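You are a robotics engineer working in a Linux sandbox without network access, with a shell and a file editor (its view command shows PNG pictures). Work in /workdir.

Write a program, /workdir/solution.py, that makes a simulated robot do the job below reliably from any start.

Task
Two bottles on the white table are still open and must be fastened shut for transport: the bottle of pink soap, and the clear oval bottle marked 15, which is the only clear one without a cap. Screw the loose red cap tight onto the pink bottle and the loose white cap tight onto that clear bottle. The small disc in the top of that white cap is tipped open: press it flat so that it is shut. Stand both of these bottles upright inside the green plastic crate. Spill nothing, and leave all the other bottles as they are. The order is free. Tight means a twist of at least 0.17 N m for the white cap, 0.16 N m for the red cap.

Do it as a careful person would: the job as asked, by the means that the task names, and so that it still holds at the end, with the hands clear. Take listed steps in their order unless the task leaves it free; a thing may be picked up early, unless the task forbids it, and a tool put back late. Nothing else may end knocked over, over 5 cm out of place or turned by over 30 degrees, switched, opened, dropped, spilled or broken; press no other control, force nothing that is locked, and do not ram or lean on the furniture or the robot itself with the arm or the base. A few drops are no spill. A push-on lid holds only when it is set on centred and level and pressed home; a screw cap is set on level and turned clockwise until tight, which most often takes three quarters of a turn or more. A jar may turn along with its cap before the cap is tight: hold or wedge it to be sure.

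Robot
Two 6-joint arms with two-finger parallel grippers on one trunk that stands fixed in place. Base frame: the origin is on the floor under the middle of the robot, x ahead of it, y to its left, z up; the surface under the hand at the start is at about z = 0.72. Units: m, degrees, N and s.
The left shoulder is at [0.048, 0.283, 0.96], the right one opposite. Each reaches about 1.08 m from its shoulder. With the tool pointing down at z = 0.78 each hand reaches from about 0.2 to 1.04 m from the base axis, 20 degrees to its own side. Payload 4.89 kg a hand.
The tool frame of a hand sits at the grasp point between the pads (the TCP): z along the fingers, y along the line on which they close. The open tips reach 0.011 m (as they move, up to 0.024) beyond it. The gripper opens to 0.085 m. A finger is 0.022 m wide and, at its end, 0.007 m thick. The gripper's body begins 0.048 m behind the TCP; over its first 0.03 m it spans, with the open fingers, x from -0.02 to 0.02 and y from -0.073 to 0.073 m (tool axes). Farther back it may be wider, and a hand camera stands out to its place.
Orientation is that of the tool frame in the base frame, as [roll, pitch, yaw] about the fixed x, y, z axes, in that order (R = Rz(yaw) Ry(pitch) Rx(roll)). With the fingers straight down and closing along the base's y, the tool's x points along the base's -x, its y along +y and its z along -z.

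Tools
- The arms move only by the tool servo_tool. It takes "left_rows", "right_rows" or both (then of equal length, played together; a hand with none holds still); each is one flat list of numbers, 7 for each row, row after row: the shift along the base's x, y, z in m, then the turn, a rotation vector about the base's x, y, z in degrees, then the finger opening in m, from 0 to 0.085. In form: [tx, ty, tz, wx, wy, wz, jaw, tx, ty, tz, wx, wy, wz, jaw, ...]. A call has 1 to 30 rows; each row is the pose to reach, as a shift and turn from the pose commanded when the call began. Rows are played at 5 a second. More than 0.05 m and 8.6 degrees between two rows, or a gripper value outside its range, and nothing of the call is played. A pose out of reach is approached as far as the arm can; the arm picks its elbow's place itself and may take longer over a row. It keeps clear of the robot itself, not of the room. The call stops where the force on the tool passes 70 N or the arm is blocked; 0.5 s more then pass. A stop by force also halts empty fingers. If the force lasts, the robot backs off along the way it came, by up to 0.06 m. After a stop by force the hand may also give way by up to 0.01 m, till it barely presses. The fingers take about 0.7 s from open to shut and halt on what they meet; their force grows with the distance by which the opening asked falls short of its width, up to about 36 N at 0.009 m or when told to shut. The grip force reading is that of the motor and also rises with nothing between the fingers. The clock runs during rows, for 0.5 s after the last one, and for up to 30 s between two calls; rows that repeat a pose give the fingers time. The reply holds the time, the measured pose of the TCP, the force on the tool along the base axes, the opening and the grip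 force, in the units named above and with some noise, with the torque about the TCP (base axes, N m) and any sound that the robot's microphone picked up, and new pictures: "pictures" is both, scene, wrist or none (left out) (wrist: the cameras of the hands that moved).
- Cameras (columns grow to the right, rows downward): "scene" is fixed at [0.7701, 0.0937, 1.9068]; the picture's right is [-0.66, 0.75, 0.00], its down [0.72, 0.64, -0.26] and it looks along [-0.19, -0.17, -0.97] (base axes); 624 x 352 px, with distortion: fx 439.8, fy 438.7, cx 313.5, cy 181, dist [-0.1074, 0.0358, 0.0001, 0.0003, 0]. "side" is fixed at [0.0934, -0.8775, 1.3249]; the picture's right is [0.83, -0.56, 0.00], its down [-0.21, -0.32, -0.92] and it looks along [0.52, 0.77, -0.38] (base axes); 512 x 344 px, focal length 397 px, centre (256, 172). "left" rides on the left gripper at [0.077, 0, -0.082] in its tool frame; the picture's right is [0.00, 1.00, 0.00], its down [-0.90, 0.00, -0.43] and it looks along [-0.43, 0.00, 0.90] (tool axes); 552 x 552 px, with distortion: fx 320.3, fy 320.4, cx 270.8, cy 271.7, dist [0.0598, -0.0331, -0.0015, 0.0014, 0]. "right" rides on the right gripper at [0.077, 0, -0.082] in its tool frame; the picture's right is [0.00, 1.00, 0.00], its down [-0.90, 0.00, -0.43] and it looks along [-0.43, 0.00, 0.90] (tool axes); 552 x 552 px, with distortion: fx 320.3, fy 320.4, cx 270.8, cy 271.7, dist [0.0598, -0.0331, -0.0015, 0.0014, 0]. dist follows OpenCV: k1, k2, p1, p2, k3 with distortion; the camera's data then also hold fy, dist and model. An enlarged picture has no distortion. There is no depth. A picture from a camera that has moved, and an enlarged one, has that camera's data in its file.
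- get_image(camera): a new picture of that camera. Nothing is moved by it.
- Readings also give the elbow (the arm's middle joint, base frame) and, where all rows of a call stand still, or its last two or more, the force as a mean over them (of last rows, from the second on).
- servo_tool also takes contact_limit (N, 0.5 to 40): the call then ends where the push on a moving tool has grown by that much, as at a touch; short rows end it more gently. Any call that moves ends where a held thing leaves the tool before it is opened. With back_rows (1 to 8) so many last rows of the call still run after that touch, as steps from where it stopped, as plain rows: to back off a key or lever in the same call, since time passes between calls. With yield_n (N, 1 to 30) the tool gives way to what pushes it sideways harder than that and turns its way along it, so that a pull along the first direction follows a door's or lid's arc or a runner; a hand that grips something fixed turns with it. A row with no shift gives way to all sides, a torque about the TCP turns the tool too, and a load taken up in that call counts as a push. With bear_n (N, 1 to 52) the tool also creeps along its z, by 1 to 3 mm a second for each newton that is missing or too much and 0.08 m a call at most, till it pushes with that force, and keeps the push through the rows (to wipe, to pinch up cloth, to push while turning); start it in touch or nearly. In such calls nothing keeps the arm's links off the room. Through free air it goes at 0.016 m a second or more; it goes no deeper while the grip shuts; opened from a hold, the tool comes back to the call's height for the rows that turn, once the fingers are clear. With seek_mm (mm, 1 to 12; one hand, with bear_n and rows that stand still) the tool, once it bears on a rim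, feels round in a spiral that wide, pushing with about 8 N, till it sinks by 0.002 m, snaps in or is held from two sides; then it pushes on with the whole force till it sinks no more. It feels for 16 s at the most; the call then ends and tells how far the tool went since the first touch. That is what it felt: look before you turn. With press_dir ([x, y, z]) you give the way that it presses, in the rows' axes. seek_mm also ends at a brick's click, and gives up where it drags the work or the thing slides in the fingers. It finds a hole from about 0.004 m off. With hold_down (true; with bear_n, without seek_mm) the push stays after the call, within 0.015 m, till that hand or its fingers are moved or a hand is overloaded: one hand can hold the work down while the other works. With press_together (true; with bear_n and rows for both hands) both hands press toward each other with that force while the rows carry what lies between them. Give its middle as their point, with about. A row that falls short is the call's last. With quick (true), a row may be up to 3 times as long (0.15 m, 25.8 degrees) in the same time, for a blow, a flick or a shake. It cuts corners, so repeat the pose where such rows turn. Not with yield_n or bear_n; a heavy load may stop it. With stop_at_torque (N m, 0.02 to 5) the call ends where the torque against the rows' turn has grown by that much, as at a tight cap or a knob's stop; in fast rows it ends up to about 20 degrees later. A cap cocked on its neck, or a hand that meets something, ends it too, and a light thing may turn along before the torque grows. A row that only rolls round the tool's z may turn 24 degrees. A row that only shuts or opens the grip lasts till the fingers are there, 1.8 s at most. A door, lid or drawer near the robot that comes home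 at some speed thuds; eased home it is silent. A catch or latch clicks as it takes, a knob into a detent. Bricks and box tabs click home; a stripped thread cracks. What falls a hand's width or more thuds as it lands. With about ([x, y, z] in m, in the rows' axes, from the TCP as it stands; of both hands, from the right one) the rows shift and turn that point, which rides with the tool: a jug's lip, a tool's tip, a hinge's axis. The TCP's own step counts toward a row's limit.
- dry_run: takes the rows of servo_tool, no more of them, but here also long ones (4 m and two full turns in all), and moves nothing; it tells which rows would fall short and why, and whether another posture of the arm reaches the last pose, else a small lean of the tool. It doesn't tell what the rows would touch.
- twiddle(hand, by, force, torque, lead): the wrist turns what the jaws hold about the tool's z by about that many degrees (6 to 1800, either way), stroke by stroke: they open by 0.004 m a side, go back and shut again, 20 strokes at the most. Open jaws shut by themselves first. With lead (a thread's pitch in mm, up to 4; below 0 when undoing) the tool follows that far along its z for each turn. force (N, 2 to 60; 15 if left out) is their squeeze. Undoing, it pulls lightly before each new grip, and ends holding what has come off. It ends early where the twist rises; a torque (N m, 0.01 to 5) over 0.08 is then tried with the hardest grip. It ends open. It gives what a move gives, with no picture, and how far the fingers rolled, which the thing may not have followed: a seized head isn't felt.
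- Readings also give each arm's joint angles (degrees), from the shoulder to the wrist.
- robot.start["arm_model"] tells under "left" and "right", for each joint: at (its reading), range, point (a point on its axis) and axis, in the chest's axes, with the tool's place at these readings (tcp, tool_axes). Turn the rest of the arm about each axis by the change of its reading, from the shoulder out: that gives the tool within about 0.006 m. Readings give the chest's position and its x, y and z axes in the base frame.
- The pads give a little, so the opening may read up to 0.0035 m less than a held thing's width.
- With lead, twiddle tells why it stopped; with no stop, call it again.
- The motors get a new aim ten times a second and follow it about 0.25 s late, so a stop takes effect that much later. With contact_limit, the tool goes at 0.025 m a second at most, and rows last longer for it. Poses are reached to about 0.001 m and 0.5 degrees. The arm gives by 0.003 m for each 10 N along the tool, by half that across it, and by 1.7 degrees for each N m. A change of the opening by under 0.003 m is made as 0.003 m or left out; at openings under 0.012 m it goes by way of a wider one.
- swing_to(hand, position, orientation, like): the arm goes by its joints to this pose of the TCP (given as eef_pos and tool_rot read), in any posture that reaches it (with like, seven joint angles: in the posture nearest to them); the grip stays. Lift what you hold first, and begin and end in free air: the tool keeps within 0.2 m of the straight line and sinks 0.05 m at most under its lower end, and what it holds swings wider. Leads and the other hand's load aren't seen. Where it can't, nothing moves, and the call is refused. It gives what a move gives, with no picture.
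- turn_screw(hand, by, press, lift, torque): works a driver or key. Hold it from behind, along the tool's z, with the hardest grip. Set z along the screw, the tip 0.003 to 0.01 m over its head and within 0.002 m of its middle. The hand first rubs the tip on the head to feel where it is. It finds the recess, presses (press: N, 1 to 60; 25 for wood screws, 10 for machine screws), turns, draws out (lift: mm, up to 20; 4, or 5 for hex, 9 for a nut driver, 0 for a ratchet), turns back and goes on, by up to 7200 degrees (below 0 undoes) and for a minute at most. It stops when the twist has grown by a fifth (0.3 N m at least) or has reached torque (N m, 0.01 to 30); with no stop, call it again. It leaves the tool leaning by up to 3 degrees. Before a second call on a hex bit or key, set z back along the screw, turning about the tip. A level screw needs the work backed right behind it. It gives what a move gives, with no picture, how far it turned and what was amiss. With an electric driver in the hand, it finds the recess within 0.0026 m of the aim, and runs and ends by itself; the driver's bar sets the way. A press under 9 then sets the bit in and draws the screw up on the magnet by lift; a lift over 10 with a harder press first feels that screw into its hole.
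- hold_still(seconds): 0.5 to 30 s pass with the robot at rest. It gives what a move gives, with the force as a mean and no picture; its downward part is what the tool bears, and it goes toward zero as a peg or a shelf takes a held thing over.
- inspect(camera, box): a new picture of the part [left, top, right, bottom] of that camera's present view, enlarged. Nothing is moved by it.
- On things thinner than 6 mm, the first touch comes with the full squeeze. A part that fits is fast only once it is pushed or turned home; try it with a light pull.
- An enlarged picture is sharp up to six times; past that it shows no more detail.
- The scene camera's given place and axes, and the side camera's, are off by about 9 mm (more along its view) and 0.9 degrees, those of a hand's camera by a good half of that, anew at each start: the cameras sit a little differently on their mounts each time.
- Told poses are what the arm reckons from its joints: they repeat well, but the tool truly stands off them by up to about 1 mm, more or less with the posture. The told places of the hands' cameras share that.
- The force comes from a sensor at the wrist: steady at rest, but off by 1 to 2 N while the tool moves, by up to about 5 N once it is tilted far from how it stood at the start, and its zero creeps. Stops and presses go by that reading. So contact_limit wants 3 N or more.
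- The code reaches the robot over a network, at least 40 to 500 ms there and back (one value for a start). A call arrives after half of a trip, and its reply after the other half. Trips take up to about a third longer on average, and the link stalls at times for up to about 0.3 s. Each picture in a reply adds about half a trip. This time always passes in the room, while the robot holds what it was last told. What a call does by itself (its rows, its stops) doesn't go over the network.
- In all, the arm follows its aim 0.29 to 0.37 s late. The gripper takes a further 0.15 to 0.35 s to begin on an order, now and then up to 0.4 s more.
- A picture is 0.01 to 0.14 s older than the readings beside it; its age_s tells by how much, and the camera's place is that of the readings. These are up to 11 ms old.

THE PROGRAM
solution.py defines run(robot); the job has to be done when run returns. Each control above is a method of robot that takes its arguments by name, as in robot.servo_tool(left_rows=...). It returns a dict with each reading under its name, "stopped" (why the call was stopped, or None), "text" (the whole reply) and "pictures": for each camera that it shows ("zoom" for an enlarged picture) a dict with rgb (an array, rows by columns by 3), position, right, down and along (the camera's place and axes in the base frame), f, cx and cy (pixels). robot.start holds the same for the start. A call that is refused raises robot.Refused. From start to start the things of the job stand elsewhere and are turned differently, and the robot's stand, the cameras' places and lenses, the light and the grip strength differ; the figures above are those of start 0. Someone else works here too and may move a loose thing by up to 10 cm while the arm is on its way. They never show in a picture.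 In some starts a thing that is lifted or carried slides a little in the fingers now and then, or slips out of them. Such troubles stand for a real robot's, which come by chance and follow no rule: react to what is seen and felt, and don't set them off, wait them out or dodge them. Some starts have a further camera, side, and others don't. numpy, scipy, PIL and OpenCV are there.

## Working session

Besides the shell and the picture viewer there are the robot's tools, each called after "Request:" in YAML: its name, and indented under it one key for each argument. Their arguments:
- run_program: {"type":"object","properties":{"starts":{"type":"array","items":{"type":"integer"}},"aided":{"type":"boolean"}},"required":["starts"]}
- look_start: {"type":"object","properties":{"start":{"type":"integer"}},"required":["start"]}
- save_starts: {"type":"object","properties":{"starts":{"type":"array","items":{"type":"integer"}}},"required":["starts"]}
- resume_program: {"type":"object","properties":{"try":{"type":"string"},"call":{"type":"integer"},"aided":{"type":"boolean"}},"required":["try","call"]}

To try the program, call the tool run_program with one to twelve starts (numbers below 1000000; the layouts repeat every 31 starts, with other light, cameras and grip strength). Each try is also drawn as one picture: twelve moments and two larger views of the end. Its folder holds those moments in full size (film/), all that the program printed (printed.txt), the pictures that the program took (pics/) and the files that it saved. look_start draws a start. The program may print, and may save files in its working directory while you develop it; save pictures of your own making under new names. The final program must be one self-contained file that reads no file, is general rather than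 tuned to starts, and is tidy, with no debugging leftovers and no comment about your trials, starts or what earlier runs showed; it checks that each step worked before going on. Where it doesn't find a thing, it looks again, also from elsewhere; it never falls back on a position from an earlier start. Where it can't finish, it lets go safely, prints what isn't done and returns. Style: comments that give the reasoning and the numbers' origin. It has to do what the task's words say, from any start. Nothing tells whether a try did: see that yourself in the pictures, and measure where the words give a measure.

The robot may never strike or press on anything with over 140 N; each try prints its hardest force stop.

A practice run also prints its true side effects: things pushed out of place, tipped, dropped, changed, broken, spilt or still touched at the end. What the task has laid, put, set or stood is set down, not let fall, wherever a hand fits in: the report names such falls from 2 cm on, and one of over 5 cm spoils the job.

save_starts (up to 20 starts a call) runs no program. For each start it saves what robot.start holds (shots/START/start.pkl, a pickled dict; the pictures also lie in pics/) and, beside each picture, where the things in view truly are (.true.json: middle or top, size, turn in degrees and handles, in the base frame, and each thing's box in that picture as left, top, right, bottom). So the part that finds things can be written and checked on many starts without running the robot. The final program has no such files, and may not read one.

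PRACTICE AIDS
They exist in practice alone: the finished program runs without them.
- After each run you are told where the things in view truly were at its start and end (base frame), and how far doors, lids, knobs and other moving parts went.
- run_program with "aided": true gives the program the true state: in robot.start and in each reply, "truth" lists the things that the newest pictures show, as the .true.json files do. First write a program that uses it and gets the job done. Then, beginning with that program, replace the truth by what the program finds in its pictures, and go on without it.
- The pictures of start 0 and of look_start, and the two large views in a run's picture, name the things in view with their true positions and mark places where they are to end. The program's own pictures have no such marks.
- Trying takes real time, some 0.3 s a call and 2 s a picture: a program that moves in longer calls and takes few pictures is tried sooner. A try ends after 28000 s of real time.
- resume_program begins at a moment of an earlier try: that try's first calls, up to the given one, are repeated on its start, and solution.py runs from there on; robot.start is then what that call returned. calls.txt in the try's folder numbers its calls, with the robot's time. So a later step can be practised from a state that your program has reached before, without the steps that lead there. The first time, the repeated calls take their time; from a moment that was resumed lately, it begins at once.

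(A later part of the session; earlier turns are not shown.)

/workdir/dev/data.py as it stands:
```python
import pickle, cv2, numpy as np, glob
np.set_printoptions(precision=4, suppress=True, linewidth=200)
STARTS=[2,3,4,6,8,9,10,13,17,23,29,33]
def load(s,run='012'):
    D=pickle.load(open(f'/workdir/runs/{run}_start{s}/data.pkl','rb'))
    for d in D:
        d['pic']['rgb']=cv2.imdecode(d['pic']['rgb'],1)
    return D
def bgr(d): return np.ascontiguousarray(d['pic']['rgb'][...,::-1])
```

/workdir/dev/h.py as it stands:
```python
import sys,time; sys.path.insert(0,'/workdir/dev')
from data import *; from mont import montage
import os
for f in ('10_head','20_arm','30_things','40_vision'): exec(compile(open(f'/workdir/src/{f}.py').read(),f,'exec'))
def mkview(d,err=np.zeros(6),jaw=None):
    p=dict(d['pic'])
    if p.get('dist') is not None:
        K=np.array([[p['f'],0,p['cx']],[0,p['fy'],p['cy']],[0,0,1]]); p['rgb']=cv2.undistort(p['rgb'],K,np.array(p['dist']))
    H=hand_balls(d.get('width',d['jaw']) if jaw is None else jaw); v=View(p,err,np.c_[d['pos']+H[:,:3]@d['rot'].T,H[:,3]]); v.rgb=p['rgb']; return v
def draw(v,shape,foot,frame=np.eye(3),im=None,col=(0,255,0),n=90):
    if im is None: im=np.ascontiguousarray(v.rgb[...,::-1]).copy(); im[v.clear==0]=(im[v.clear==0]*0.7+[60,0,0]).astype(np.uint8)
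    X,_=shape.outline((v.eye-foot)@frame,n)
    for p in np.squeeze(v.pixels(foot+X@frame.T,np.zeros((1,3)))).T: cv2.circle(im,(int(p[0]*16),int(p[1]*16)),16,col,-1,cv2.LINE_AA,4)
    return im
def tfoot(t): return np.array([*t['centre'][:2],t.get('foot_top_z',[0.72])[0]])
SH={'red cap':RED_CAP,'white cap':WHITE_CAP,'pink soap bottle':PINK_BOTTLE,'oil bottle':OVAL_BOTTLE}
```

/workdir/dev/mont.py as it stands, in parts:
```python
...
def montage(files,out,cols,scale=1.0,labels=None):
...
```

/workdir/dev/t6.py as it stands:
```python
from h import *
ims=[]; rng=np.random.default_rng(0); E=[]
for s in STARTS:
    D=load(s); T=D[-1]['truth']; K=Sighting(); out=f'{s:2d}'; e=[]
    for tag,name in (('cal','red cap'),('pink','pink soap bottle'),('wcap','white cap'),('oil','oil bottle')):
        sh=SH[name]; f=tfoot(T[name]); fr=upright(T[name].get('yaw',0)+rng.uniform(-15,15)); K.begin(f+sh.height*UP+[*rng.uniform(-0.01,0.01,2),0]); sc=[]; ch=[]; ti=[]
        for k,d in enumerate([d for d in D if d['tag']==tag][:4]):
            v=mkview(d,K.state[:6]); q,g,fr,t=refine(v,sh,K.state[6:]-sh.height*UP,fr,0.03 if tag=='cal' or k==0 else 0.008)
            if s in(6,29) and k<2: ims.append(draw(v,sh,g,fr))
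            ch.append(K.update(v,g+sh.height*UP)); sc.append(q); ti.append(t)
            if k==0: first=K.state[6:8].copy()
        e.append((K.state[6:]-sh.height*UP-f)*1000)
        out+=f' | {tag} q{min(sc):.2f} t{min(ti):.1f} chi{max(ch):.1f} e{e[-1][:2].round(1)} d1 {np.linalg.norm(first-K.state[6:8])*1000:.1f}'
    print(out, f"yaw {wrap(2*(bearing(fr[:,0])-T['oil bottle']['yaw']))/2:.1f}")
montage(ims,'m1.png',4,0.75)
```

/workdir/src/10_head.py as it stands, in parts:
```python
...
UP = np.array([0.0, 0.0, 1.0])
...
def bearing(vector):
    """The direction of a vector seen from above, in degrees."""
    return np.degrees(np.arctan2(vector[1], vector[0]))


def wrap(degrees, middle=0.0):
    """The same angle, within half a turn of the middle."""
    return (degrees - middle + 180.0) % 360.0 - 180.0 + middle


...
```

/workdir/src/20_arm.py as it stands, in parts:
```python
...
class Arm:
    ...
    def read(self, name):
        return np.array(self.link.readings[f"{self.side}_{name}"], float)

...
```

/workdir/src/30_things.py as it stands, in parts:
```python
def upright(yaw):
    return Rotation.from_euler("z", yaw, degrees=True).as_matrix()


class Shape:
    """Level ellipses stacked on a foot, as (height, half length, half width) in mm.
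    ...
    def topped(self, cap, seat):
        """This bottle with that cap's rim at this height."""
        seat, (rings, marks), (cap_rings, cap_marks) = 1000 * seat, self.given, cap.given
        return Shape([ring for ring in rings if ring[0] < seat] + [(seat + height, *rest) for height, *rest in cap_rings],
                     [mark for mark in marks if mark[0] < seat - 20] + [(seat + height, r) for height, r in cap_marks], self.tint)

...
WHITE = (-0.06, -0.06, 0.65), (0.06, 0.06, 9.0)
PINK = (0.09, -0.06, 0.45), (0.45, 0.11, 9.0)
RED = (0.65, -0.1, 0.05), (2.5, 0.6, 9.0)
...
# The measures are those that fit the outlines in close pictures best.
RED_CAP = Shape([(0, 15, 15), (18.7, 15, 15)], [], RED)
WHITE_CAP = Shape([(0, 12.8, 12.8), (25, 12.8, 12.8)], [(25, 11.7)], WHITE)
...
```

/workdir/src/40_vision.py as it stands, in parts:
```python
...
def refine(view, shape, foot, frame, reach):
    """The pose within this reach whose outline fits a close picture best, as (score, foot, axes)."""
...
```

```bash
cd /workdir && python3 - <<'EOF'
s=open('src/30_things.py').read()
i=s.index('RED_CAP = Shape')
s=s[:i]+'''RED_CAP = Shape([(0, 15.1, 15.1), (18.7, 15, 15)], [], RED)
WHITE_CAP = Shape([(0, 12.8, 12.8), (26.3, 12.9, 12.9)], [(26.3, 11.8)], WHITE)
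PINK_BOTTLE = Shape([(0, 28, 28), (4, 28.4, 28.4), (96.2, 28.4, 28.4), (106.2, 24, 24), (119.4, 12.5, 12.5),
                     (126, 10.6, 10.6), (145, 11.3, 11.3)], [(97.4, 28), (125.8, 15), (125, 11.4)], PINK)
OVAL_BOTTLE = Shape([(0, 24.6, 13.6), (45, 29, 15.2), (85, 32.8, 18.2), (107, 32.2, 18.2), (117, 30.4, 17), (126, 25.5, 16),
                     (130, 21, 16), (132, 11.5, 11.5), (137, 10, 10), (154, 10.3, 10.3)], [(135.2, 10.2), (147.8, 10.2)], WHITE)
'''
open('src/30_things.py','w').write(s)
EOF
cat > dev/t8.py <<'EOF'
from h import *
ims=[]; lab=[]
CP={'pink bottle':('pink soap bottle',PINK_BOTTLE,RED_CAP,'red cap',0.1295),'oval bottle':('oil bottle',OVAL_BOTTLE,WHITE_CAP,'white cap',0.138)}
for s in (101,103,105,106,109,110):
    print(s)
    for d in load(s,'016'):
        if not d['tag'].endswith('capped'): continue
        nm,body,cap,cn,seat=CP[d['tag'][7:-7]]; t=d['truth'][nm]; f=tfoot(t); v=mkview(d); fr=upright(t['yaw'])
        a=refine(v,cap,f+seat*UP,np.eye(3),0.015); whole=body.topped(cap,seat); b=refine(v,whole,f,fr,0.015); c=refine(v,body,f,fr,0.015)
        side=d['rot'][2,2]>-0.7
        if s in (101,105): print(f"  {d['side'][0]} {nm[:4]} z{d['pos'][2]:.2f} {'S' if side else ' '} cap q{a[0]:.2f} t{a[3]:.1f} {((a[1]-f-seat*UP)*1000).round(1)} whole q{b[0]:.2f} t{b[3]:.1f} {((b[1]-f)*1000).round(1)} yaw{wrap(2*(bearing(b[2][:,0])-t['yaw']))/2:.0f} open q{c[0]:.2f}")
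        else: print(f"{nm[0]}{'S' if side else ''}{a[0]:.2f}/{b[0]:.2f}/{c[0]:.2f}",end=' ')
        if s==105: ims.append(draw(v,whole,b[1],b[2],draw(v,cap,a[1],col=(0,0,255)),n=150))
montage(ims,'m1.png',6,0.55)
EOF
cd dev && python3 t6.py | cut -c1-230; python3 t8.py
```

```text
 2 | cal q0.94 t1.0 chi1.3 e[-0.2  0.6] d1 5.8 | pink q0.70 t0.9 chi0.9 e[-0.3  0.4] d1 0.1 | wcap q0.71 t0.9 chi1.9 e[-0.3  0.6] d1 0.1 | oil q0.59 t1.0 chi1.3 e[-0.3  0.6] d1 0.4 yaw 0.1
 3 | cal q0.91 t1.0 chi1.3 e[ 1.2 -0.2] d1 0.9 | pink q0.74 t1.0 chi1.2 e[ 1.2 -0.2] d1 0.4 | wcap q0.68 t1.0 chi4.3 e[ 1.1 -0.2] d1 0.1 | oil q0.60 t1.0 chi1.6 e[ 1.2 -0.3] d1 0.2 yaw 0.7
 4 | cal q0.93 t1.0 chi1.6 e[1.2 0.9] d1 7.8 | pink q0.73 t1.0 chi1.1 e[1.3 1. ] d1 0.4 | wcap q0.68 t1.0 chi4.2 e[1.3 1. ] d1 0.3 | oil q0.65 t1.0 chi1.9 e[1.2 1. ] d1 0.4 yaw 3.7
 6 | cal q0.96 t1.0 chi1.1 e[-0.1 -0.9] d1 4.8 | pink q0.75 t1.0 chi1.5 e[ 0.4 -0.9] d1 0.8 | wcap q0.65 t0.9 chi4.9 e[ 0.1 -1.4] d1 0.3 | oil q0.64 t1.0 chi2.0 e[ 1.  -0.9] d1 0.5 yaw -3.2
 8 | cal q0.91 t1.0 chi2.6 e[-1.1 -0.4] d1 12.6 | pink q0.73 t1.0 chi1.0 e[-1.  -0.5] d1 0.6 | wcap q0.70 t1.0 chi2.7 e[-1.1 -0.4] d1 0.1 | oil q0.59 t1.0 chi0.9 e[-0.9 -0.4] d1 0.1 yaw -0.0
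 9 | cal q0.92 t1.0 chi1.5 e[1.3 0.1] d1 3.3 | pink q0.67 t0.9 chi1.2 e[ 1.1 -0. ] d1 1.0 | wcap q0.65 t0.9 chi2.9 e[1.2 0.1] d1 0.1 | oil q0.64 t1.0 chi2.5 e[1.1 0.1] d1 0.9 yaw 0.0
10 | cal q0.93 t1.0 chi1.3 e[-0.8 -1.9] d1 2.7 | pink q0.71 t1.0 chi0.8 e[-0.6 -1.5] d1 0.6 | wcap q0.71 t0.9 chi1.6 e[-0.4 -1.7] d1 0.0 | oil q0.58 t1.0 chi1.9 e[-0.6 -1.4] d1 0.3 yaw -4.2
13 | cal q0.92 t1.0 chi1.7 e[1.1 0.9] d1 7.4 | pink q0.69 t1.0 chi1.6 e[1.1 0.9] d1 1.0 | wcap q0.70 t0.9 chi2.0 e[0.9 0.9] d1 0.2 | oil q0.56 t0.9 chi1.2 e[0.8 0.7] d1 0.6 yaw -2.0
17 | cal q0.93 t1.0 chi1.5 e[-1.4 -0.5] d1 6.7 | pink q0.69 t0.3 chi0.8 e[-1.2 -0.3] d1 0.6 | wcap q0.66 t0.9 chi4.0 e[-1.3 -0.6] d1 0.1 | oil q0.63 t0.9 chi1.5 e[-1.3 -0.3] d1 0.6 yaw 3.6
23 | cal q0.94 t1.0 chi1.2 e[-0.4 -2. ] d1 5.6 | pink q0.64 t0.9 chi0.6 e[-0.2 -1.6] d1 0.4 | wcap q0.72 t0.9 chi2.0 e[-0.1 -1.8] d1 0.5 | oil q0.59 t1.0 chi1.8 e[-0.2 -1.5] d1 0.4 yaw 4.4
29 | cal q0.90 t1.0 chi2.0 e[1.6 0.3] d1 9.2 | pink q0.75 t1.0 chi1.5 e[1.4 0.4] d1 1.0 | wcap q0.74 t1.0 chi2.7 e[1.4 0.5] d1 0.6 | oil q0.59 t1.0 chi1.7 e[1.4 0.4] d1 0.5 yaw -3.4
33 | cal q0.94 t1.0 chi1.3 e[0.5 0.5] d1 5.2 | pink q0.70 t0.9 chi1.2 e[0.6 0.5] d1 0.5 | wcap q0.66 t0.9 chi4.3 e[0.7 0.6] d1 0.2 | oil q0.59 t1.0 chi1.7 e[0.6 0.6] d1 0.4 yaw 1.2
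101
  l pink z0.93   cap q0.97 t1.0 [-4.4  0.6 -1.6] whole q0.51 t0.9 [-4.2  0.4 -1.3] yaw0 open q0.41
  l pink z0.93   cap q0.98 t1.0 [-5.1  0.7 -4.1] whole q0.60 t0.9 [-4.6  0.4 -3.1] yaw0 open q0.38
  l pink z0.96   cap q0.96 t1.0 [-3.6 -2.7 -5.5] whole q0.66 t0.8 [-3.7 -2.8 -5.6] yaw0 open q0.40
  l pink z0.93   cap q0.95 t1.0 [ 2.9  0.8 -5.3] whole q0.62 t0.9 [ 2.8  0.9 -5.2] yaw0 open q0.37
  l pink z0.96   cap q0.98 t1.0 [ 3.4  0.8 -5.9] whole q0.64 t0.9 [ 3.4  1.1 -5.8] yaw0 open q0.40
  l pink z0.84 S cap q0.89 t1.0 [ 0.5 -3.5 -0.7] whole q0.74 t0.9 [  0.8 -10.2   1.6] yaw0 open q0.56
  r pink z0.93   cap q0.98 t1.0 [ 0.6  5.5 -9.5] whole q0.41 t0.8 [  0.6   6.  -10.4] yaw0 open q0.24
  r pink z0.93   cap q1.03 t1.0 [  5.    3.4 -10.1] whole q0.63 t0.9 [  5.1   3.4 -10.3] yaw0 open q0.41
  r pink z0.96   cap q1.06 t1.0 [ 4.2  3.1 -9.5] whole q0.61 t0.0 [  4.7   3.3 -10.5] yaw0 open q0.33
  l oil  z0.94   cap q0.70 t1.0 [-4.4  0.5 -1.7] whole q0.45 t1.0 [-4.9  0.7 -2.8] yaw2 open q0.32
  l oil  z0.94   cap q0.70 t1.0 [-4.2  0.2 -3.6] whole q0.50 t1.0 [-4.7  0.2 -4.5] yaw-0 open q0.31
  l oil  z0.96   cap q0.58 t1.0 [-3.8 -3.9 -6.9] whole q0.53 t1.0 [-3.2 -3.5 -5.3] yaw-1 open q0.30
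  l oil  z0.94   cap q0.53 t0.9 [ 2.1 -0.6 -4.5] whole q0.43 t1.0 [ 1.8 -0.6 -3.9] yaw-4 open q0.28
  l oil  z0.96   cap q0.48 t0.9 [ -0.1  -8.4 -12.7] whole q0.44 t1.0 [-0.2 -4.3 -5.7] yaw-5 open q0.32
  l oil  z0.84 S cap q0.74 t1.0 [ 0.1 -3.7 -1. ] whole q0.84 t1.0 [ 0.  -2.4 -1.6] yaw0 open q0.74
  r oil  z0.94   cap q0.74 t1.0 [ 0.6  4.8 -9.6] whole q0.50 t1.0 [ 0.6  4.9 -9.7] yaw-4 open q0.35
  r oil  z0.94   cap q0.64 t1.0 [  4.4   3.5 -10.3] whole q0.50 t1.0 [  4.8   3.7 -11.1] yaw1 open q0.34
  r oil  z0.96   cap q0.80 t1.0 [  4.4   4.  -10.2] whole q0.58 t0.8 [  4.7   4.4 -11. ] yaw1 open q0.32
103
p0.97/0.48/0.38 p0.98/0.59/0.35 p0.99/0.67/0.39 p0.98/0.64/0.38 p0.98/0.64/0.38 pS0.87/0.77/0.61 p0.91/0.45/0.30 p0.96/0.64/0.38 p1.01/0.57/0.30 o0.49/0.40/0.28 o0.55/0.50/0.31 o0.59/0.48/0.33 o0.55/0.44/0.21 o0.54/0.43/0.23 oS0.76/0.75/0.69 o0.76/0.52/0.29 o0.55/0.38/0.22 o0.77/0.52/0.28 105
  l pink z0.93   cap q0.98 t1.0 [-2.6  9.4 -5.7] whole q0.54 t0.8 [-2.7  9.5 -6. ] yaw0 open q0.45
  l pink z0.93   cap q0.98 t1.0 [-3.1  9.4 -8.4] whole q0.64 t0.8 [-2.9  9.3 -7.9] yaw0 open q0.42
  l pink z0.93   cap q0.98 t1.0 [ -2.8   9.9 -10. ] whole q0.68 t0.9 [-2.6  9.9 -9.7] yaw0 open q0.39
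  l pink z0.96   cap q0.99 t1.0 [-9.2  2.1 -9.6] whole q0.70 t0.8 [-9.3  2.1 -9.9] yaw0 open q0.44
  l pink z0.93   cap q0.98 t1.0 [ 8.1 -6.9 -9.5] whole q0.64 t0.7 [  8.4  -7.1 -10. ] yaw0 open q0.38
  l pink z0.96   cap q0.99 t1.0 [  7.5  -7.1 -10. ] whole q0.67 t0.7 [ 7.4 -7.3 -9.7] yaw0 open q0.42
  l pink z0.84 S cap q0.89 t1.0 [-3.5 -8.7  1.1] whole q0.78 t0.2 [ -2.6 -13.3   3.2] yaw0 open q0.62
  r pink z0.93   cap q0.92 t1.0 [ 3.4 -3.8  7.8] whole q0.37 t0.7 [ 3.4 -3.8  7.8] yaw0 open q0.26
  r pink z0.93   cap q0.94 t1.0 [-1.7 -5.4  8.6] whole q0.62 t0.7 [-1.7 -5.3  8.6] yaw0 open q0.38
  r pink z0.96   cap q1.02 t1.0 [-2.8 -5.   7.9] whole q0.59 t0.0 [-2.6 -4.7  7.3] yaw0 open q0.34
  l oil  z0.94   cap q0.47 t0.9 [ -8.8  10.4 -11.6] whole q0.41 t1.0 [-4.2  8.8 -4.6] yaw1 open q0.30
  l oil  z0.94   cap q0.52 t1.0 [-4.7  8.5 -8.6] whole q0.44 t1.0 [ -5.8   9.4 -11.8] yaw5 open q0.32
  l oil  z0.96   cap q0.57 t1.0 [-10.1  -0.3 -11.1] whole q0.48 t1.0 [ -9.9  -0.2 -10.5] yaw-1 open q0.36
  l oil  z0.94   cap q0.49 t0.9 [ 3.5 -9.3 -8.9] whole q0.47 t1.0 [ 3.6 -9.5 -9.4] yaw-3 open q0.27
  l oil  z0.96   cap q0.52 t1.0 [ 8.2 -6.7 -9. ] whole q0.46 t1.0 [ 8.3 -6.8 -9.3] yaw-4 open q0.29
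  l oil  z0.84 S cap q0.76 t1.0 [-4.9 -9.1  1. ] whole q0.74 t1.0 [ -5.1 -11.9   2.9] yaw1 open q0.68
  r oil  z0.94   cap q0.69 t1.0 [ 3.8 -2.7  7.6] whole q0.51 t1.0 [ 3.9 -2.6  7.4] yaw-1 open q0.31
  r oil  z0.94   cap q0.57 t1.0 [ 0.9 -4.8  5.6] whole q0.43 t1.0 [ 0.5 -4.9  6.4] yaw5 open q0.28
  r oil  z0.96   cap q0.81 t1.0 [-0.5 -4.4  6.3] whole q0.56 t0.6 [-0.8 -4.6  6.9] yaw7 open q0.29
106
p0.96/0.44/0.38 p0.95/0.54/0.36 p0.93/0.59/0.35 p1.00/0.60/0.32 p0.96/0.67/0.41 pS0.84/0.73/0.49 p0.89/0.42/0.30 p0.97/0.65/0.40 p1.03/0.58/0.32 o0.56/0.41/0.31 o0.69/0.52/0.20 o0.58/0.51/0.26 o0.54/0.44/0.20 o0.55/0.47/0.18 oS0.80/0.73/0.66 o0.72/0.52/0.29 o0.61/0.47/0.27 o0.84/0.60/0.30 109
p0.95/0.45/0.42 p0.96/0.59/0.40 p0.94/0.62/0.37 p0.95/0.57/0.33 p0.96/0.63/0.38 pS0.88/0.71/0.58 p0.95/0.41/0.24 p0.96/0.50/0.34 p0.99/0.47/0.31 o0.56/0.33/0.31 o0.52/0.35/0.25 o0.54/0.45/0.30 o0.60/0.33/0.19 o0.56/0.32/0.21 oS0.81/0.67/0.60 o0.75/0.52/0.25 o0.55/0.41/0.27 o0.86/0.56/0.27 110
p1.02/0.58/0.37 p1.01/0.60/0.36 p1.04/0.57/0.38 p1.02/0.54/0.35 p0.99/0.60/0.39 pS0.82/0.76/0.70 p0.93/0.39/0.25 p0.97/0.70/0.43 p1.04/0.63/0.33 o0.68/0.46/0.33 o0.76/0.49/0.31 o0.70/0.47/0.29 o0.64/0.52/0.28 o0.67/0.51/0.33 o0.61/0.49/0.32 o0.59/0.49/0.32 oS0.75/0.71/0.72 o0.72/0.52/0.32 o0.58/0.54/0.30 o0.80/0.63/0.29 
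```

View /workdir/dev/m1.png

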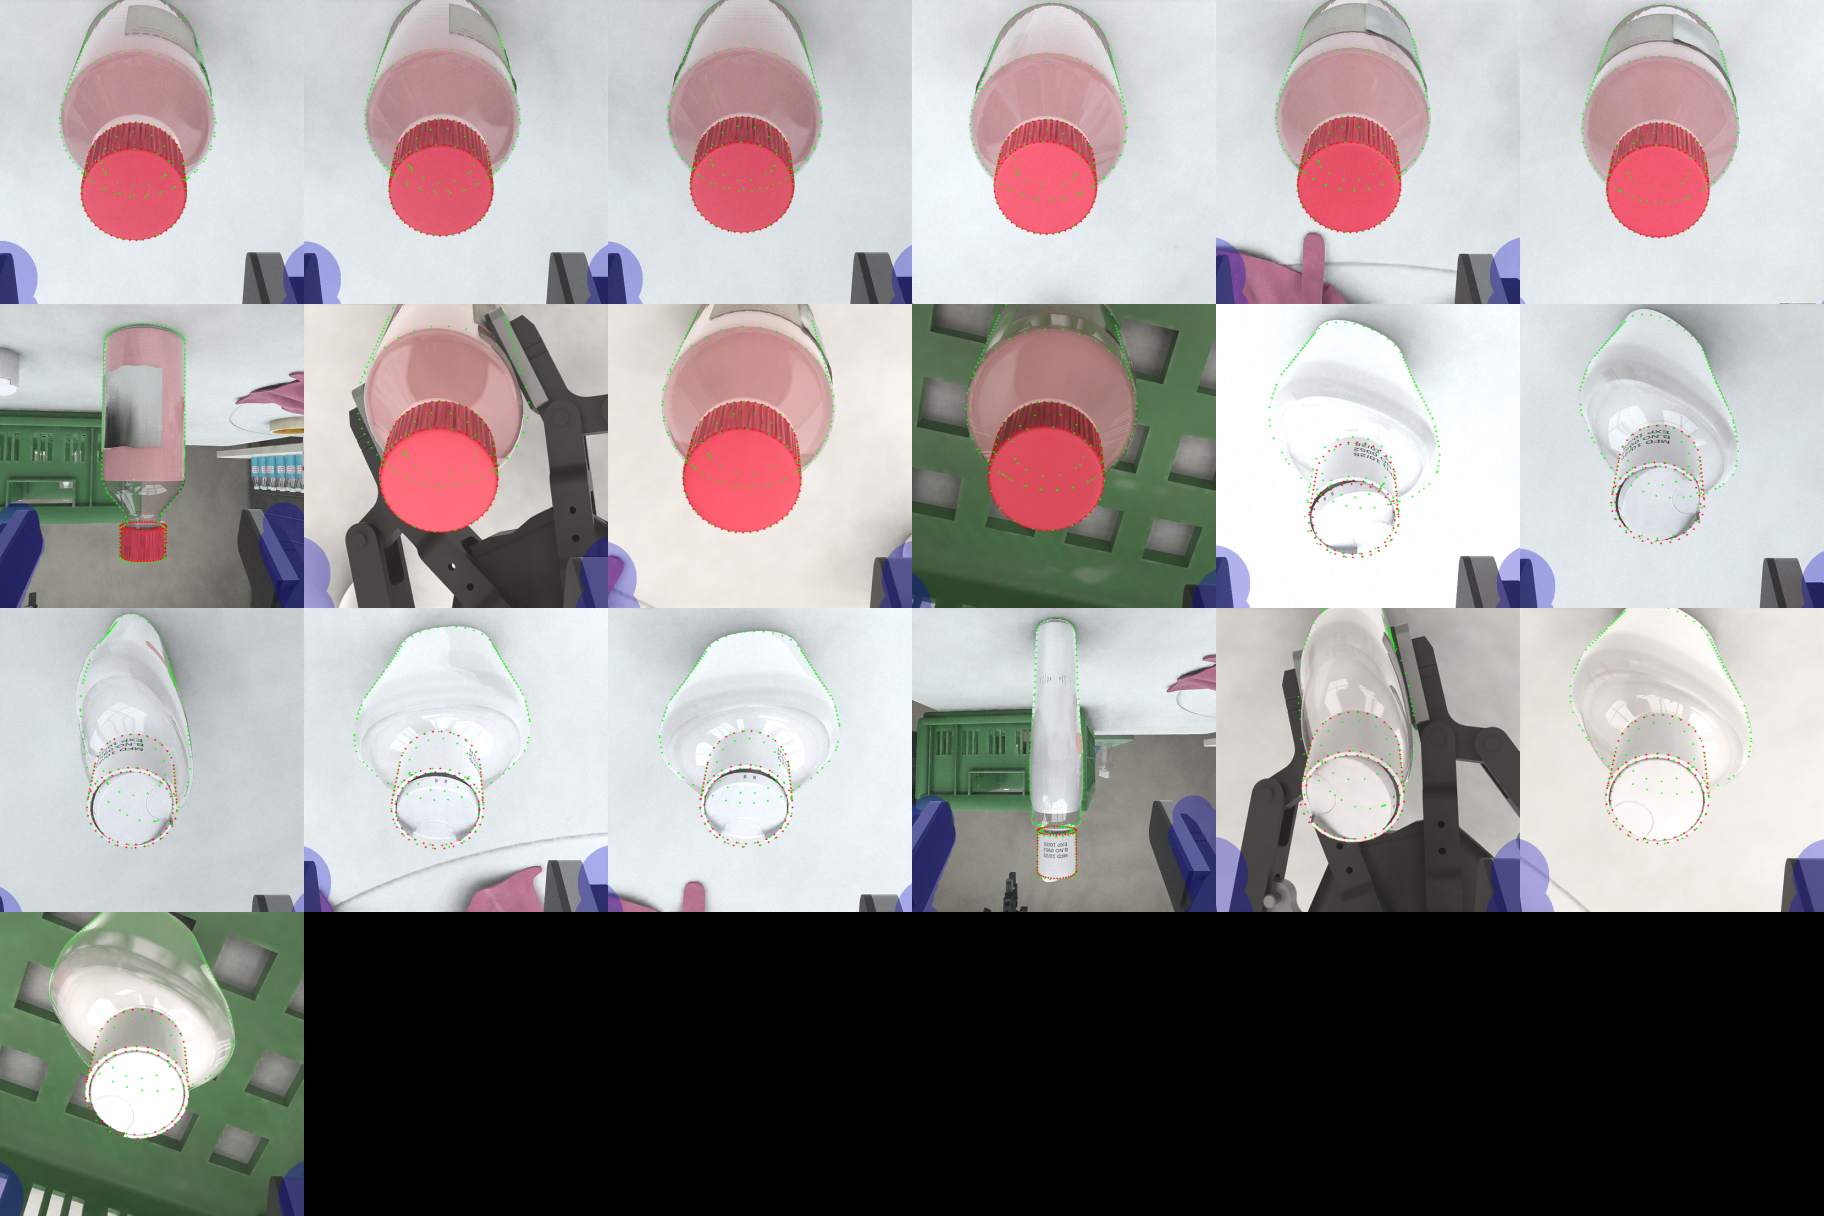

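```bash
cd /workdir && cat > dev/t9.py <<'EOF'
from h import *
ims=[]
for s in (100,101,102,103,104,105,106,107,108,109,110,23):
    out=str(s)
    for d in load(s,'016'):
        if d['tag'].startswith('hand') and d['width']>0.01:
            nm=d['tag'][5:]; sh=SH[nm]; t=d['truth'][nm]; f=tfoot(t); v=mkview(d); a=refine(v,sh,f,np.eye(3),0.012)
            out+=f" | {nm[0]} q{a[0]:.2f} {(d['rot'].T@(a[1]-f)*1000).round(1)} in{(d['rot'].T@(f-d['pos'])*1000).round(1)[2]}"
            if s in(101,105,23): ims.append(draw(v,sh,a[1]))
        if d['tag'].startswith('load') and s==101: ims.append(bgr(d))
    print(out)
montage(ims,'m1.png',6,0.55)
EOF
cd dev && python3 t9.py; grep -h -i "slid\|left the tool" ../runs/016_*/printed.txt | cut -c1-200
```

```text
100 | r q0.80 [0.  1.2 6.3] in29.5 | r q0.92 [-2.  -0.1  5.7] in29.5
101 | r q0.88 [-3.1  0.2  4.9] in29.1 | r q0.83 [-4.9 -0.1  4.7] in28.5 | w q0.58 [-2.8  0.3  2.9] in29.2 | w q0.61 [-3.4  1.5  2.8] in28.5
102 | r q0.83 [ 0.7 -2.  10.9] in28.0 | r q0.82 [-0.4 -0.9 10.3] in28.8 | w q0.38 [ 1.7 -1.9  7.6] in30.0 | w q0.53 [1.5 0.1 6.5] in29.3 | w q0.42 [ 1.7 -2.2  7.7] in30.3 | w q0.53 [ 1.5 -0.8  7.5] in29.8
103 | r q0.94 [ 2.3  0.9 -3.6] in29.1 | r q0.87 [ 2.3  2.2 -3.3] in29.3 | w q0.52 [ 1.8  0.9 -3.1] in29.5 | w q0.65 [ 1.8  2.6 -3. ] in28.7
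104 | r q0.87 [-0.1  0.4  5.2] in29.7 | r q0.85 [0.3 0.8 5.6] in28.3
105 | r q0.83 [-8.7 -5.7  8.2] in29.2 | r q0.90 [-8.6 -6.7  8.3] in29.1 | w q0.59 [-7.  -5.2  5.3] in28.8 | w q0.57 [-7.9 -6.2  6.6] in29.0
106 | r q0.84 [ 4.4 -3.9 -4.8] in28.6 | r q0.72 [ 6.3 -2.7 -4.7] in28.8 | w q0.55 [ 4.4 -3.9 -6.1] in28.6 | w q0.41 [ 0.  -4.4  0. ] in25.8
107 | r q0.95 [-0.8  1.2 -4.7] in29.0 | r q0.79 [-0.9  2.8 -4.8] in29.3
108 | r q0.79 [  4.4  -3.6 -15.5] in28.2 | r q0.90 [  5.3  -2.7 -14.9] in28.2
109 | r q0.90 [ 0.9 -5.5 -3.4] in29.6 | r q0.80 [-0.4 -3.5 -2.6] in29.3 | w q0.49 [ 2.3 -6.2 -6.4] in29.6 | w q0.47 [ 2.4 -5.1 -5.4] in30.2
110 | r q0.88 [-2.6 -2.4  0.2] in29.1 | r q0.92 [-4.4 -3.5 -0.1] in29.0 | w q0.59 [-3.3 -3.1 -0.7] in28.5 | w q0.56 [-1.1 -2.5 -1. ] in26.7
23 | r q0.93 [-5.8  0.4  0.9] in29.7 | r q0.87 [-3.8  1.5  1.2] in29.9 | w q0.57 [-3.5  0.8 -0.9] in30.1 | w q0.47 [-8.8  2.4  1.3] in27.3
TROUBLE the right arm stopped in row 7 (right hand): the held thing left the tool; the commanded p [ 0.4795  0.1397  1.0557 24.3002  0.1   ] t 149.5
SLID white cap [ 0.9 -1.   3.2] 0
TROUBLE the left arm stopped in row 9 (left hand): the held thing left the tool; the commanded pos [ 0.4999  0.2207  0.9596 -8.4     0.    ] t 169.4
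SLID white cap [-0.2 -1.1  2.3] 0
TROUBLE the left arm stopped in row 5 (left hand): the held thing left the tool; the commanded pos [ 0.5198  0.2393  0.9126 -5.4997 -0.1   ] t 242.9
SLID white cap [-0.2562  1.2027  3.1455] 0
TROUBLE the left arm stopped in row 3 (left hand): the held thing left the tool; the commanded pos [ 0.5197  0.2401  0.9113 -5.9007  0.4   ] t 229.5
TROUBLE the left arm stopped in row 1 (left hand): the held thing left the tool; the commanded pos [  0.5218   0.2117   0.9126 -15.9      0.2   ] t 253.8
```

View /workdir/dev/m1.png

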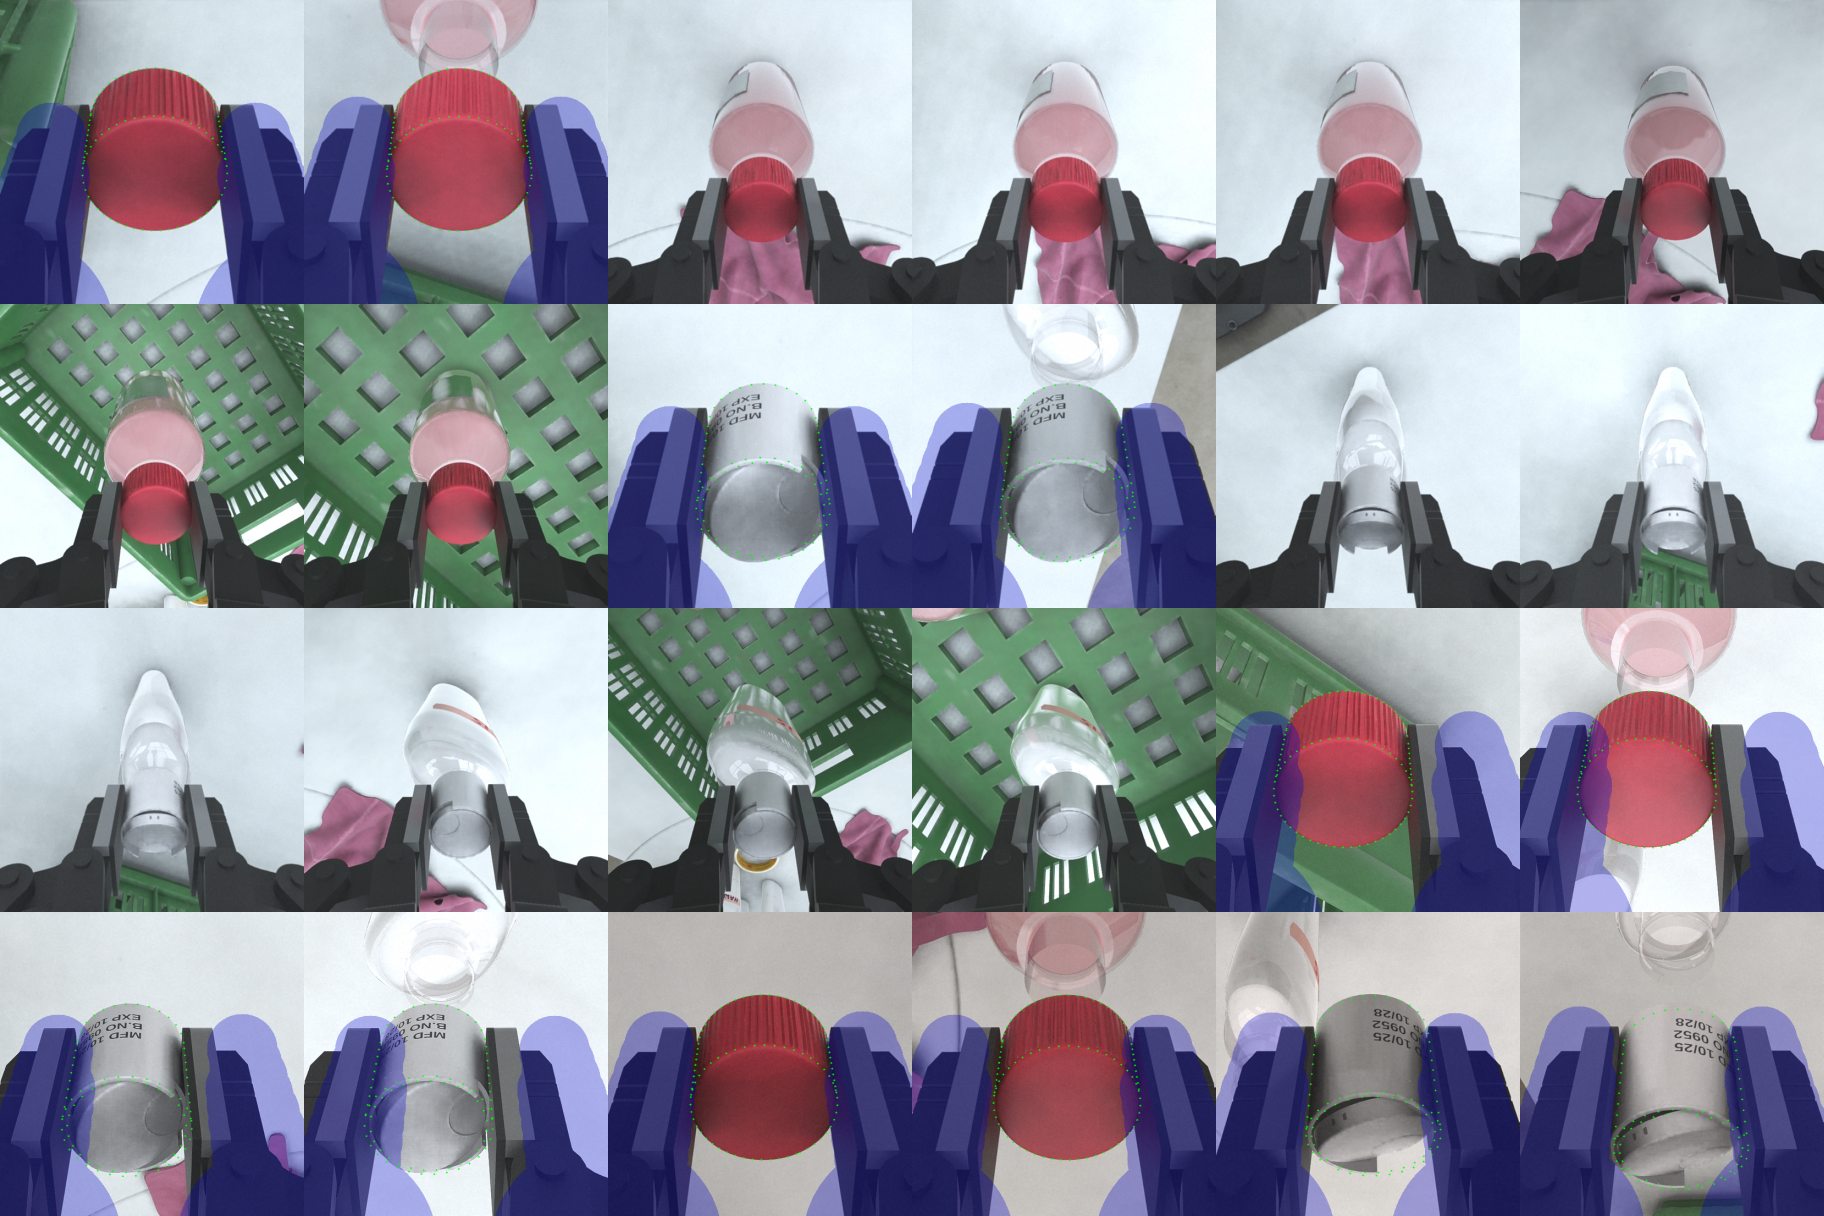

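```bash
cd /workdir && for s in 101 105 23; do grep -h "run down\|set on\|^load\|held\|twist\|press\|disc\|touch down" runs/016_start$s/log.txt | cut -c1-150; echo; done | head -90
```

```text
set on depth 0.0125 force [0.2 0.7 0.7]
run down [   0.0001   -0.0005   -0.0023 -300.0888   -0.    ] [0.02 0.1  0.03]
run down [  -0.0002    0.0004   -0.0013 -299.6888    0.    ] [0.05 0.18 0.05]
load pink bottle [ 0.1222  0.0011 85.9004] 0 0.03 [-0.2 -0.3 -3. ]
load pink bottle [ 0.7872  0.1498 85.8978] 1 0.03 [ 0.   0.  -2.3]
touch down [ 0.6 -0.   0.7]
load pink bottle [-0.2475  0.3413 86.1999] 0 0.03 [-0.2 -0.3 -1.7]
held 0.0499 [ -21.2   29.     0.   128.7  126.2   36.  -127.5]
twist 0.21 after -7.3 [ 1.3  0.3 -0.2] 42.5
twist 0.24 after -10.1 [ 0.2  0.4 -0.1] 42.9
load pink bottle [ 0.1056  0.3918 86.7991] 0 0.03 [ 0.7  0.1 -3.6]
load pink bottle [-0.3583  0.3435 86.8993] 0 0.03 [-0.5  0.4 -4. ]
touch down [0.1042 0.3127 0.4   ]
load pink bottle [-0.0434 -0.1388 85.9019] 1 0.03 [ 0.6  0.4 -3.1]
set on depth 0.0142 force [-0.2  0.4  0.4]
run down [   0.0005   -0.0002   -0.0026 -300.2935   -0.3   ] [-0.02  0.06  0.03]
run down [   0.0002    0.0002   -0.0005 -299.9352   -0.1   ] [-0.14  0.11  0.02]
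load oval bottle [-0.0199 -0.5152 89.3994] 0 0.0256 [-0.2  0.5 -2.5]
load oval bottle [ 1.1986 -0.4904 89.3023] 1 0.0256 [-0.1  0.3 -2. ]
touch down [-0.7 -0.  -0.3]
load oval bottle [ 0.6869 -0.6131 89.7014] 0 0.0256 [0.  0.7 0.6]
held 0.0319 [ -21.5   29.     0.   128.5  124.9   36.1 -128.4]
twist 0.2 after -7.7 [ 0.4 -0.1  0. ] 42.7
twist 0.25 after -10.6 [0.1 0.8 0. ] 42.7
twist 0.29 after -13.7 [ 0.7 -0.1 -0.2] 42.6
press -0.0009000000000000119 [-3.4 -6.2 42.6]
disc -0.00019999999999997797 -0.000300000000000078
load oval bottle [-1.2518 -0.2598 89.5947] 0 0.0256 [-0.6  0.6 -2. ]
load oval bottle [-0.5546 -0.4696 89.5018] 1 0.0256 [ 0.1  0.8 -1.4]
touch down [-0.0042 -0.2127  0.    ]
load oval bottle [-1.2465 -0.6903 90.0038] 1 0.0252 [ 0.   0.8 -1.9]

set on depth 0.0128 force [-0.2  0.2  0.2]
run down [   0.001    -0.0003   -0.0026 -300.1428   -0.1   ] [0.1  0.19 0.01]
run down [   0.0005    0.0001   -0.0013 -300.0806   -0.    ] [0.1  0.04 0.01]
run down [   0.       -0.0001   -0.0003 -299.8806   -0.    ] [0.02 0.2  0.05]
load pink bottle [-1.2825  0.8234 85.6921] 0 0.0296 [ 0.6  0.5 -3.1]
load pink bottle [-0.8977  0.5597 85.1977] 0 0.0296 [ 0.   0.2 -3. ]
touch down [ 0.2 -0.1  0.1]
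load pink bottle [-0.9258 -0.0816 85.5988] 0 0.0296 [ 0.7 -0.5 -2. ]
held 0.0488 [ -21.8   30.8    0.   142.4  162.2   30.6 -103.1]
twist 0.27 after -7.5 [-0.4 -0.8  0.2] 44.6
load pink bottle [-0.5037  0.394  86.3982] 0 0.03 [ 0.   0.4 -3.3]
load pink bottle [-0.1658  0.15   85.7   ] 0 0.03 [ 0.   0.4 -2.9]
touch down [ 0.5496 -0.5839  0.3   ]
load pink bottle [-1.1746 -0.3996 85.7981] 0 0.03 [ 0.   0.2 -2.3]
set on depth 0.0138 force [ 0.4 -0.4  0.2]
run down [   0.0005   -0.0003   -0.0028 -300.0986   -0.3   ] [-0.02  0.    0.03]
run down [   0.       -0.0001   -0.0021 -300.0279    0.1   ] [0.21 0.05 0.04]
load oval bottle [ 0.4055  0.3447 89.4995] 0 0.0253 [ 0.7 -0.1 -2.3]
load oval bottle [-0.265  -0.0898 89.1997] 0 0.0253 [ 0.1 -0.4 -2.2]
touch down [0.3 0.2 0.2]
load oval bottle [ 0.3766  0.1372 90.2032] 1 0.0253 [ 0.8 -0.5 -2.2]
held 0.0315 [ -21.7   29.     0.   128.2  124.5   36.4 -128.5]
twist 0.27 after -7.2 [ 2.  -1.3  2. ] 45.1
press -0.0006000000000000449 [-4.9 -5.1 42.4]
disc 0.0013999999999999568 0.00019999999999997797
load oval bottle [ 0.9702 -0.2085 89.6973] 0 0.0256 [-0.5 -0.3 -2. ]
load oval bottle [ 0.6316  0.3229 89.9979] 0 0.0256 [ 0.1 -0.3 -1.8]
touch down [-0.0496 -0.4161  0.2   ]
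load oval bottle [ 0.2037  0.1444 90.2016] 1 0.0256 [-0.3 -0.2 -0.1]

set on depth 0.0121 force [-1.   0.4  0.8]
run down [   0.0006   -0.0002   -0.0029 -300.1023   -0.1   ] [0.05 0.05 0.03]
run down [   0.0004   -0.0004   -0.0019 -299.8811    0.4   ] [0.05 0.04 0.06]
load pink bottle [ 0.2942  0.8443 86.8983] 0 0.03 [-0.5 -0.2 -3.1]
load pink bottle [ 0.7502  0.1147 86.6988] 0 0.03 [ 0.   0.1 -2.3]
touch down [0.1 0.1 0.8]
load pink bottle [ 0.7906 -0.167  86.3033] 0 0.03 [-0.5  0.4 -1.3]
held 0.0512 [ -26.2   25.5    0.   134.   122.1   38.8 -134.8]
twist 0.22 after -7.4 [-0.5  0.9  0.1] 30.1
twist 0.26 after -10.4 [-0.9 -0.4  0. ] 30.6
load pink bottle [-0.1923  0.1784 85.6001] 0 0.0295 [-0.6  0.4 -2.9]
load pink bottle [ 0.0826 -0.1806 86.3008] 0 0.0295 [ 0.4  1.1 -2.6]
touch down [ 0.1976  0.3515 -0.1   ]
load pink bottle [ 0.8107  0.1408 85.3968] 1 0.0295 [-0.8  0.8 -2.3]
set on depth 0.0172 force [-0.6 -0.1  0.7]
run down [   0.0002   -0.0005   -0.0026 -300.1121   -0.2   ] [-0.09  0.1   0.03]
run down [  -0.0001    0.0004   -0.0016 -300.3138   -0.3   ] [-0.14 -0.16  0.01]
load oval bottle [-0.8723 -0.285  89.3963] 0 0.0256 [-0.3  0.1 -2.2]
TROUBLE the left arm stopped in row 3 (left hand): the held thing left the tool; the commanded pos [ 0.5197  0.2401  0.9113 -5.9007  0.4   ] t 229.5
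load oval bottle [ 0.411  -0.0274 90.1991] 0 0.0256 [-0.4  0.3 -2.1]
TROUBLE the left arm stopped in row 1 (left hand): the held thing left the tool; the commanded pos [  0.5218   0.2117   0.9126 -15.9      0.2   ] t 25
load oval bottle [ 1.3814  0.4886 88.9988] 1 0.0256 [-0.7  0.5 -2. ]
load oval bottle [ 1.2566  0.0624 89.5023] 0 0.0256 [-0.1 -0.2 -2.2]
touch down [-0.5  0.4 -0.1]
load oval bottle [ 0.7681 -0.1374 88.8989] 0 0.0256 [-0.1  0.3 -1.2]
held 0.0329 [ -21.4   29.     0.   128.7  125.8   36.2 -127.9]
twist 0.24 after -7.6 [-1.9  0.6  0.7] 30.1
twist 0.27 after -10.5 [-2.8  0.8 -0.3] 30.1
```

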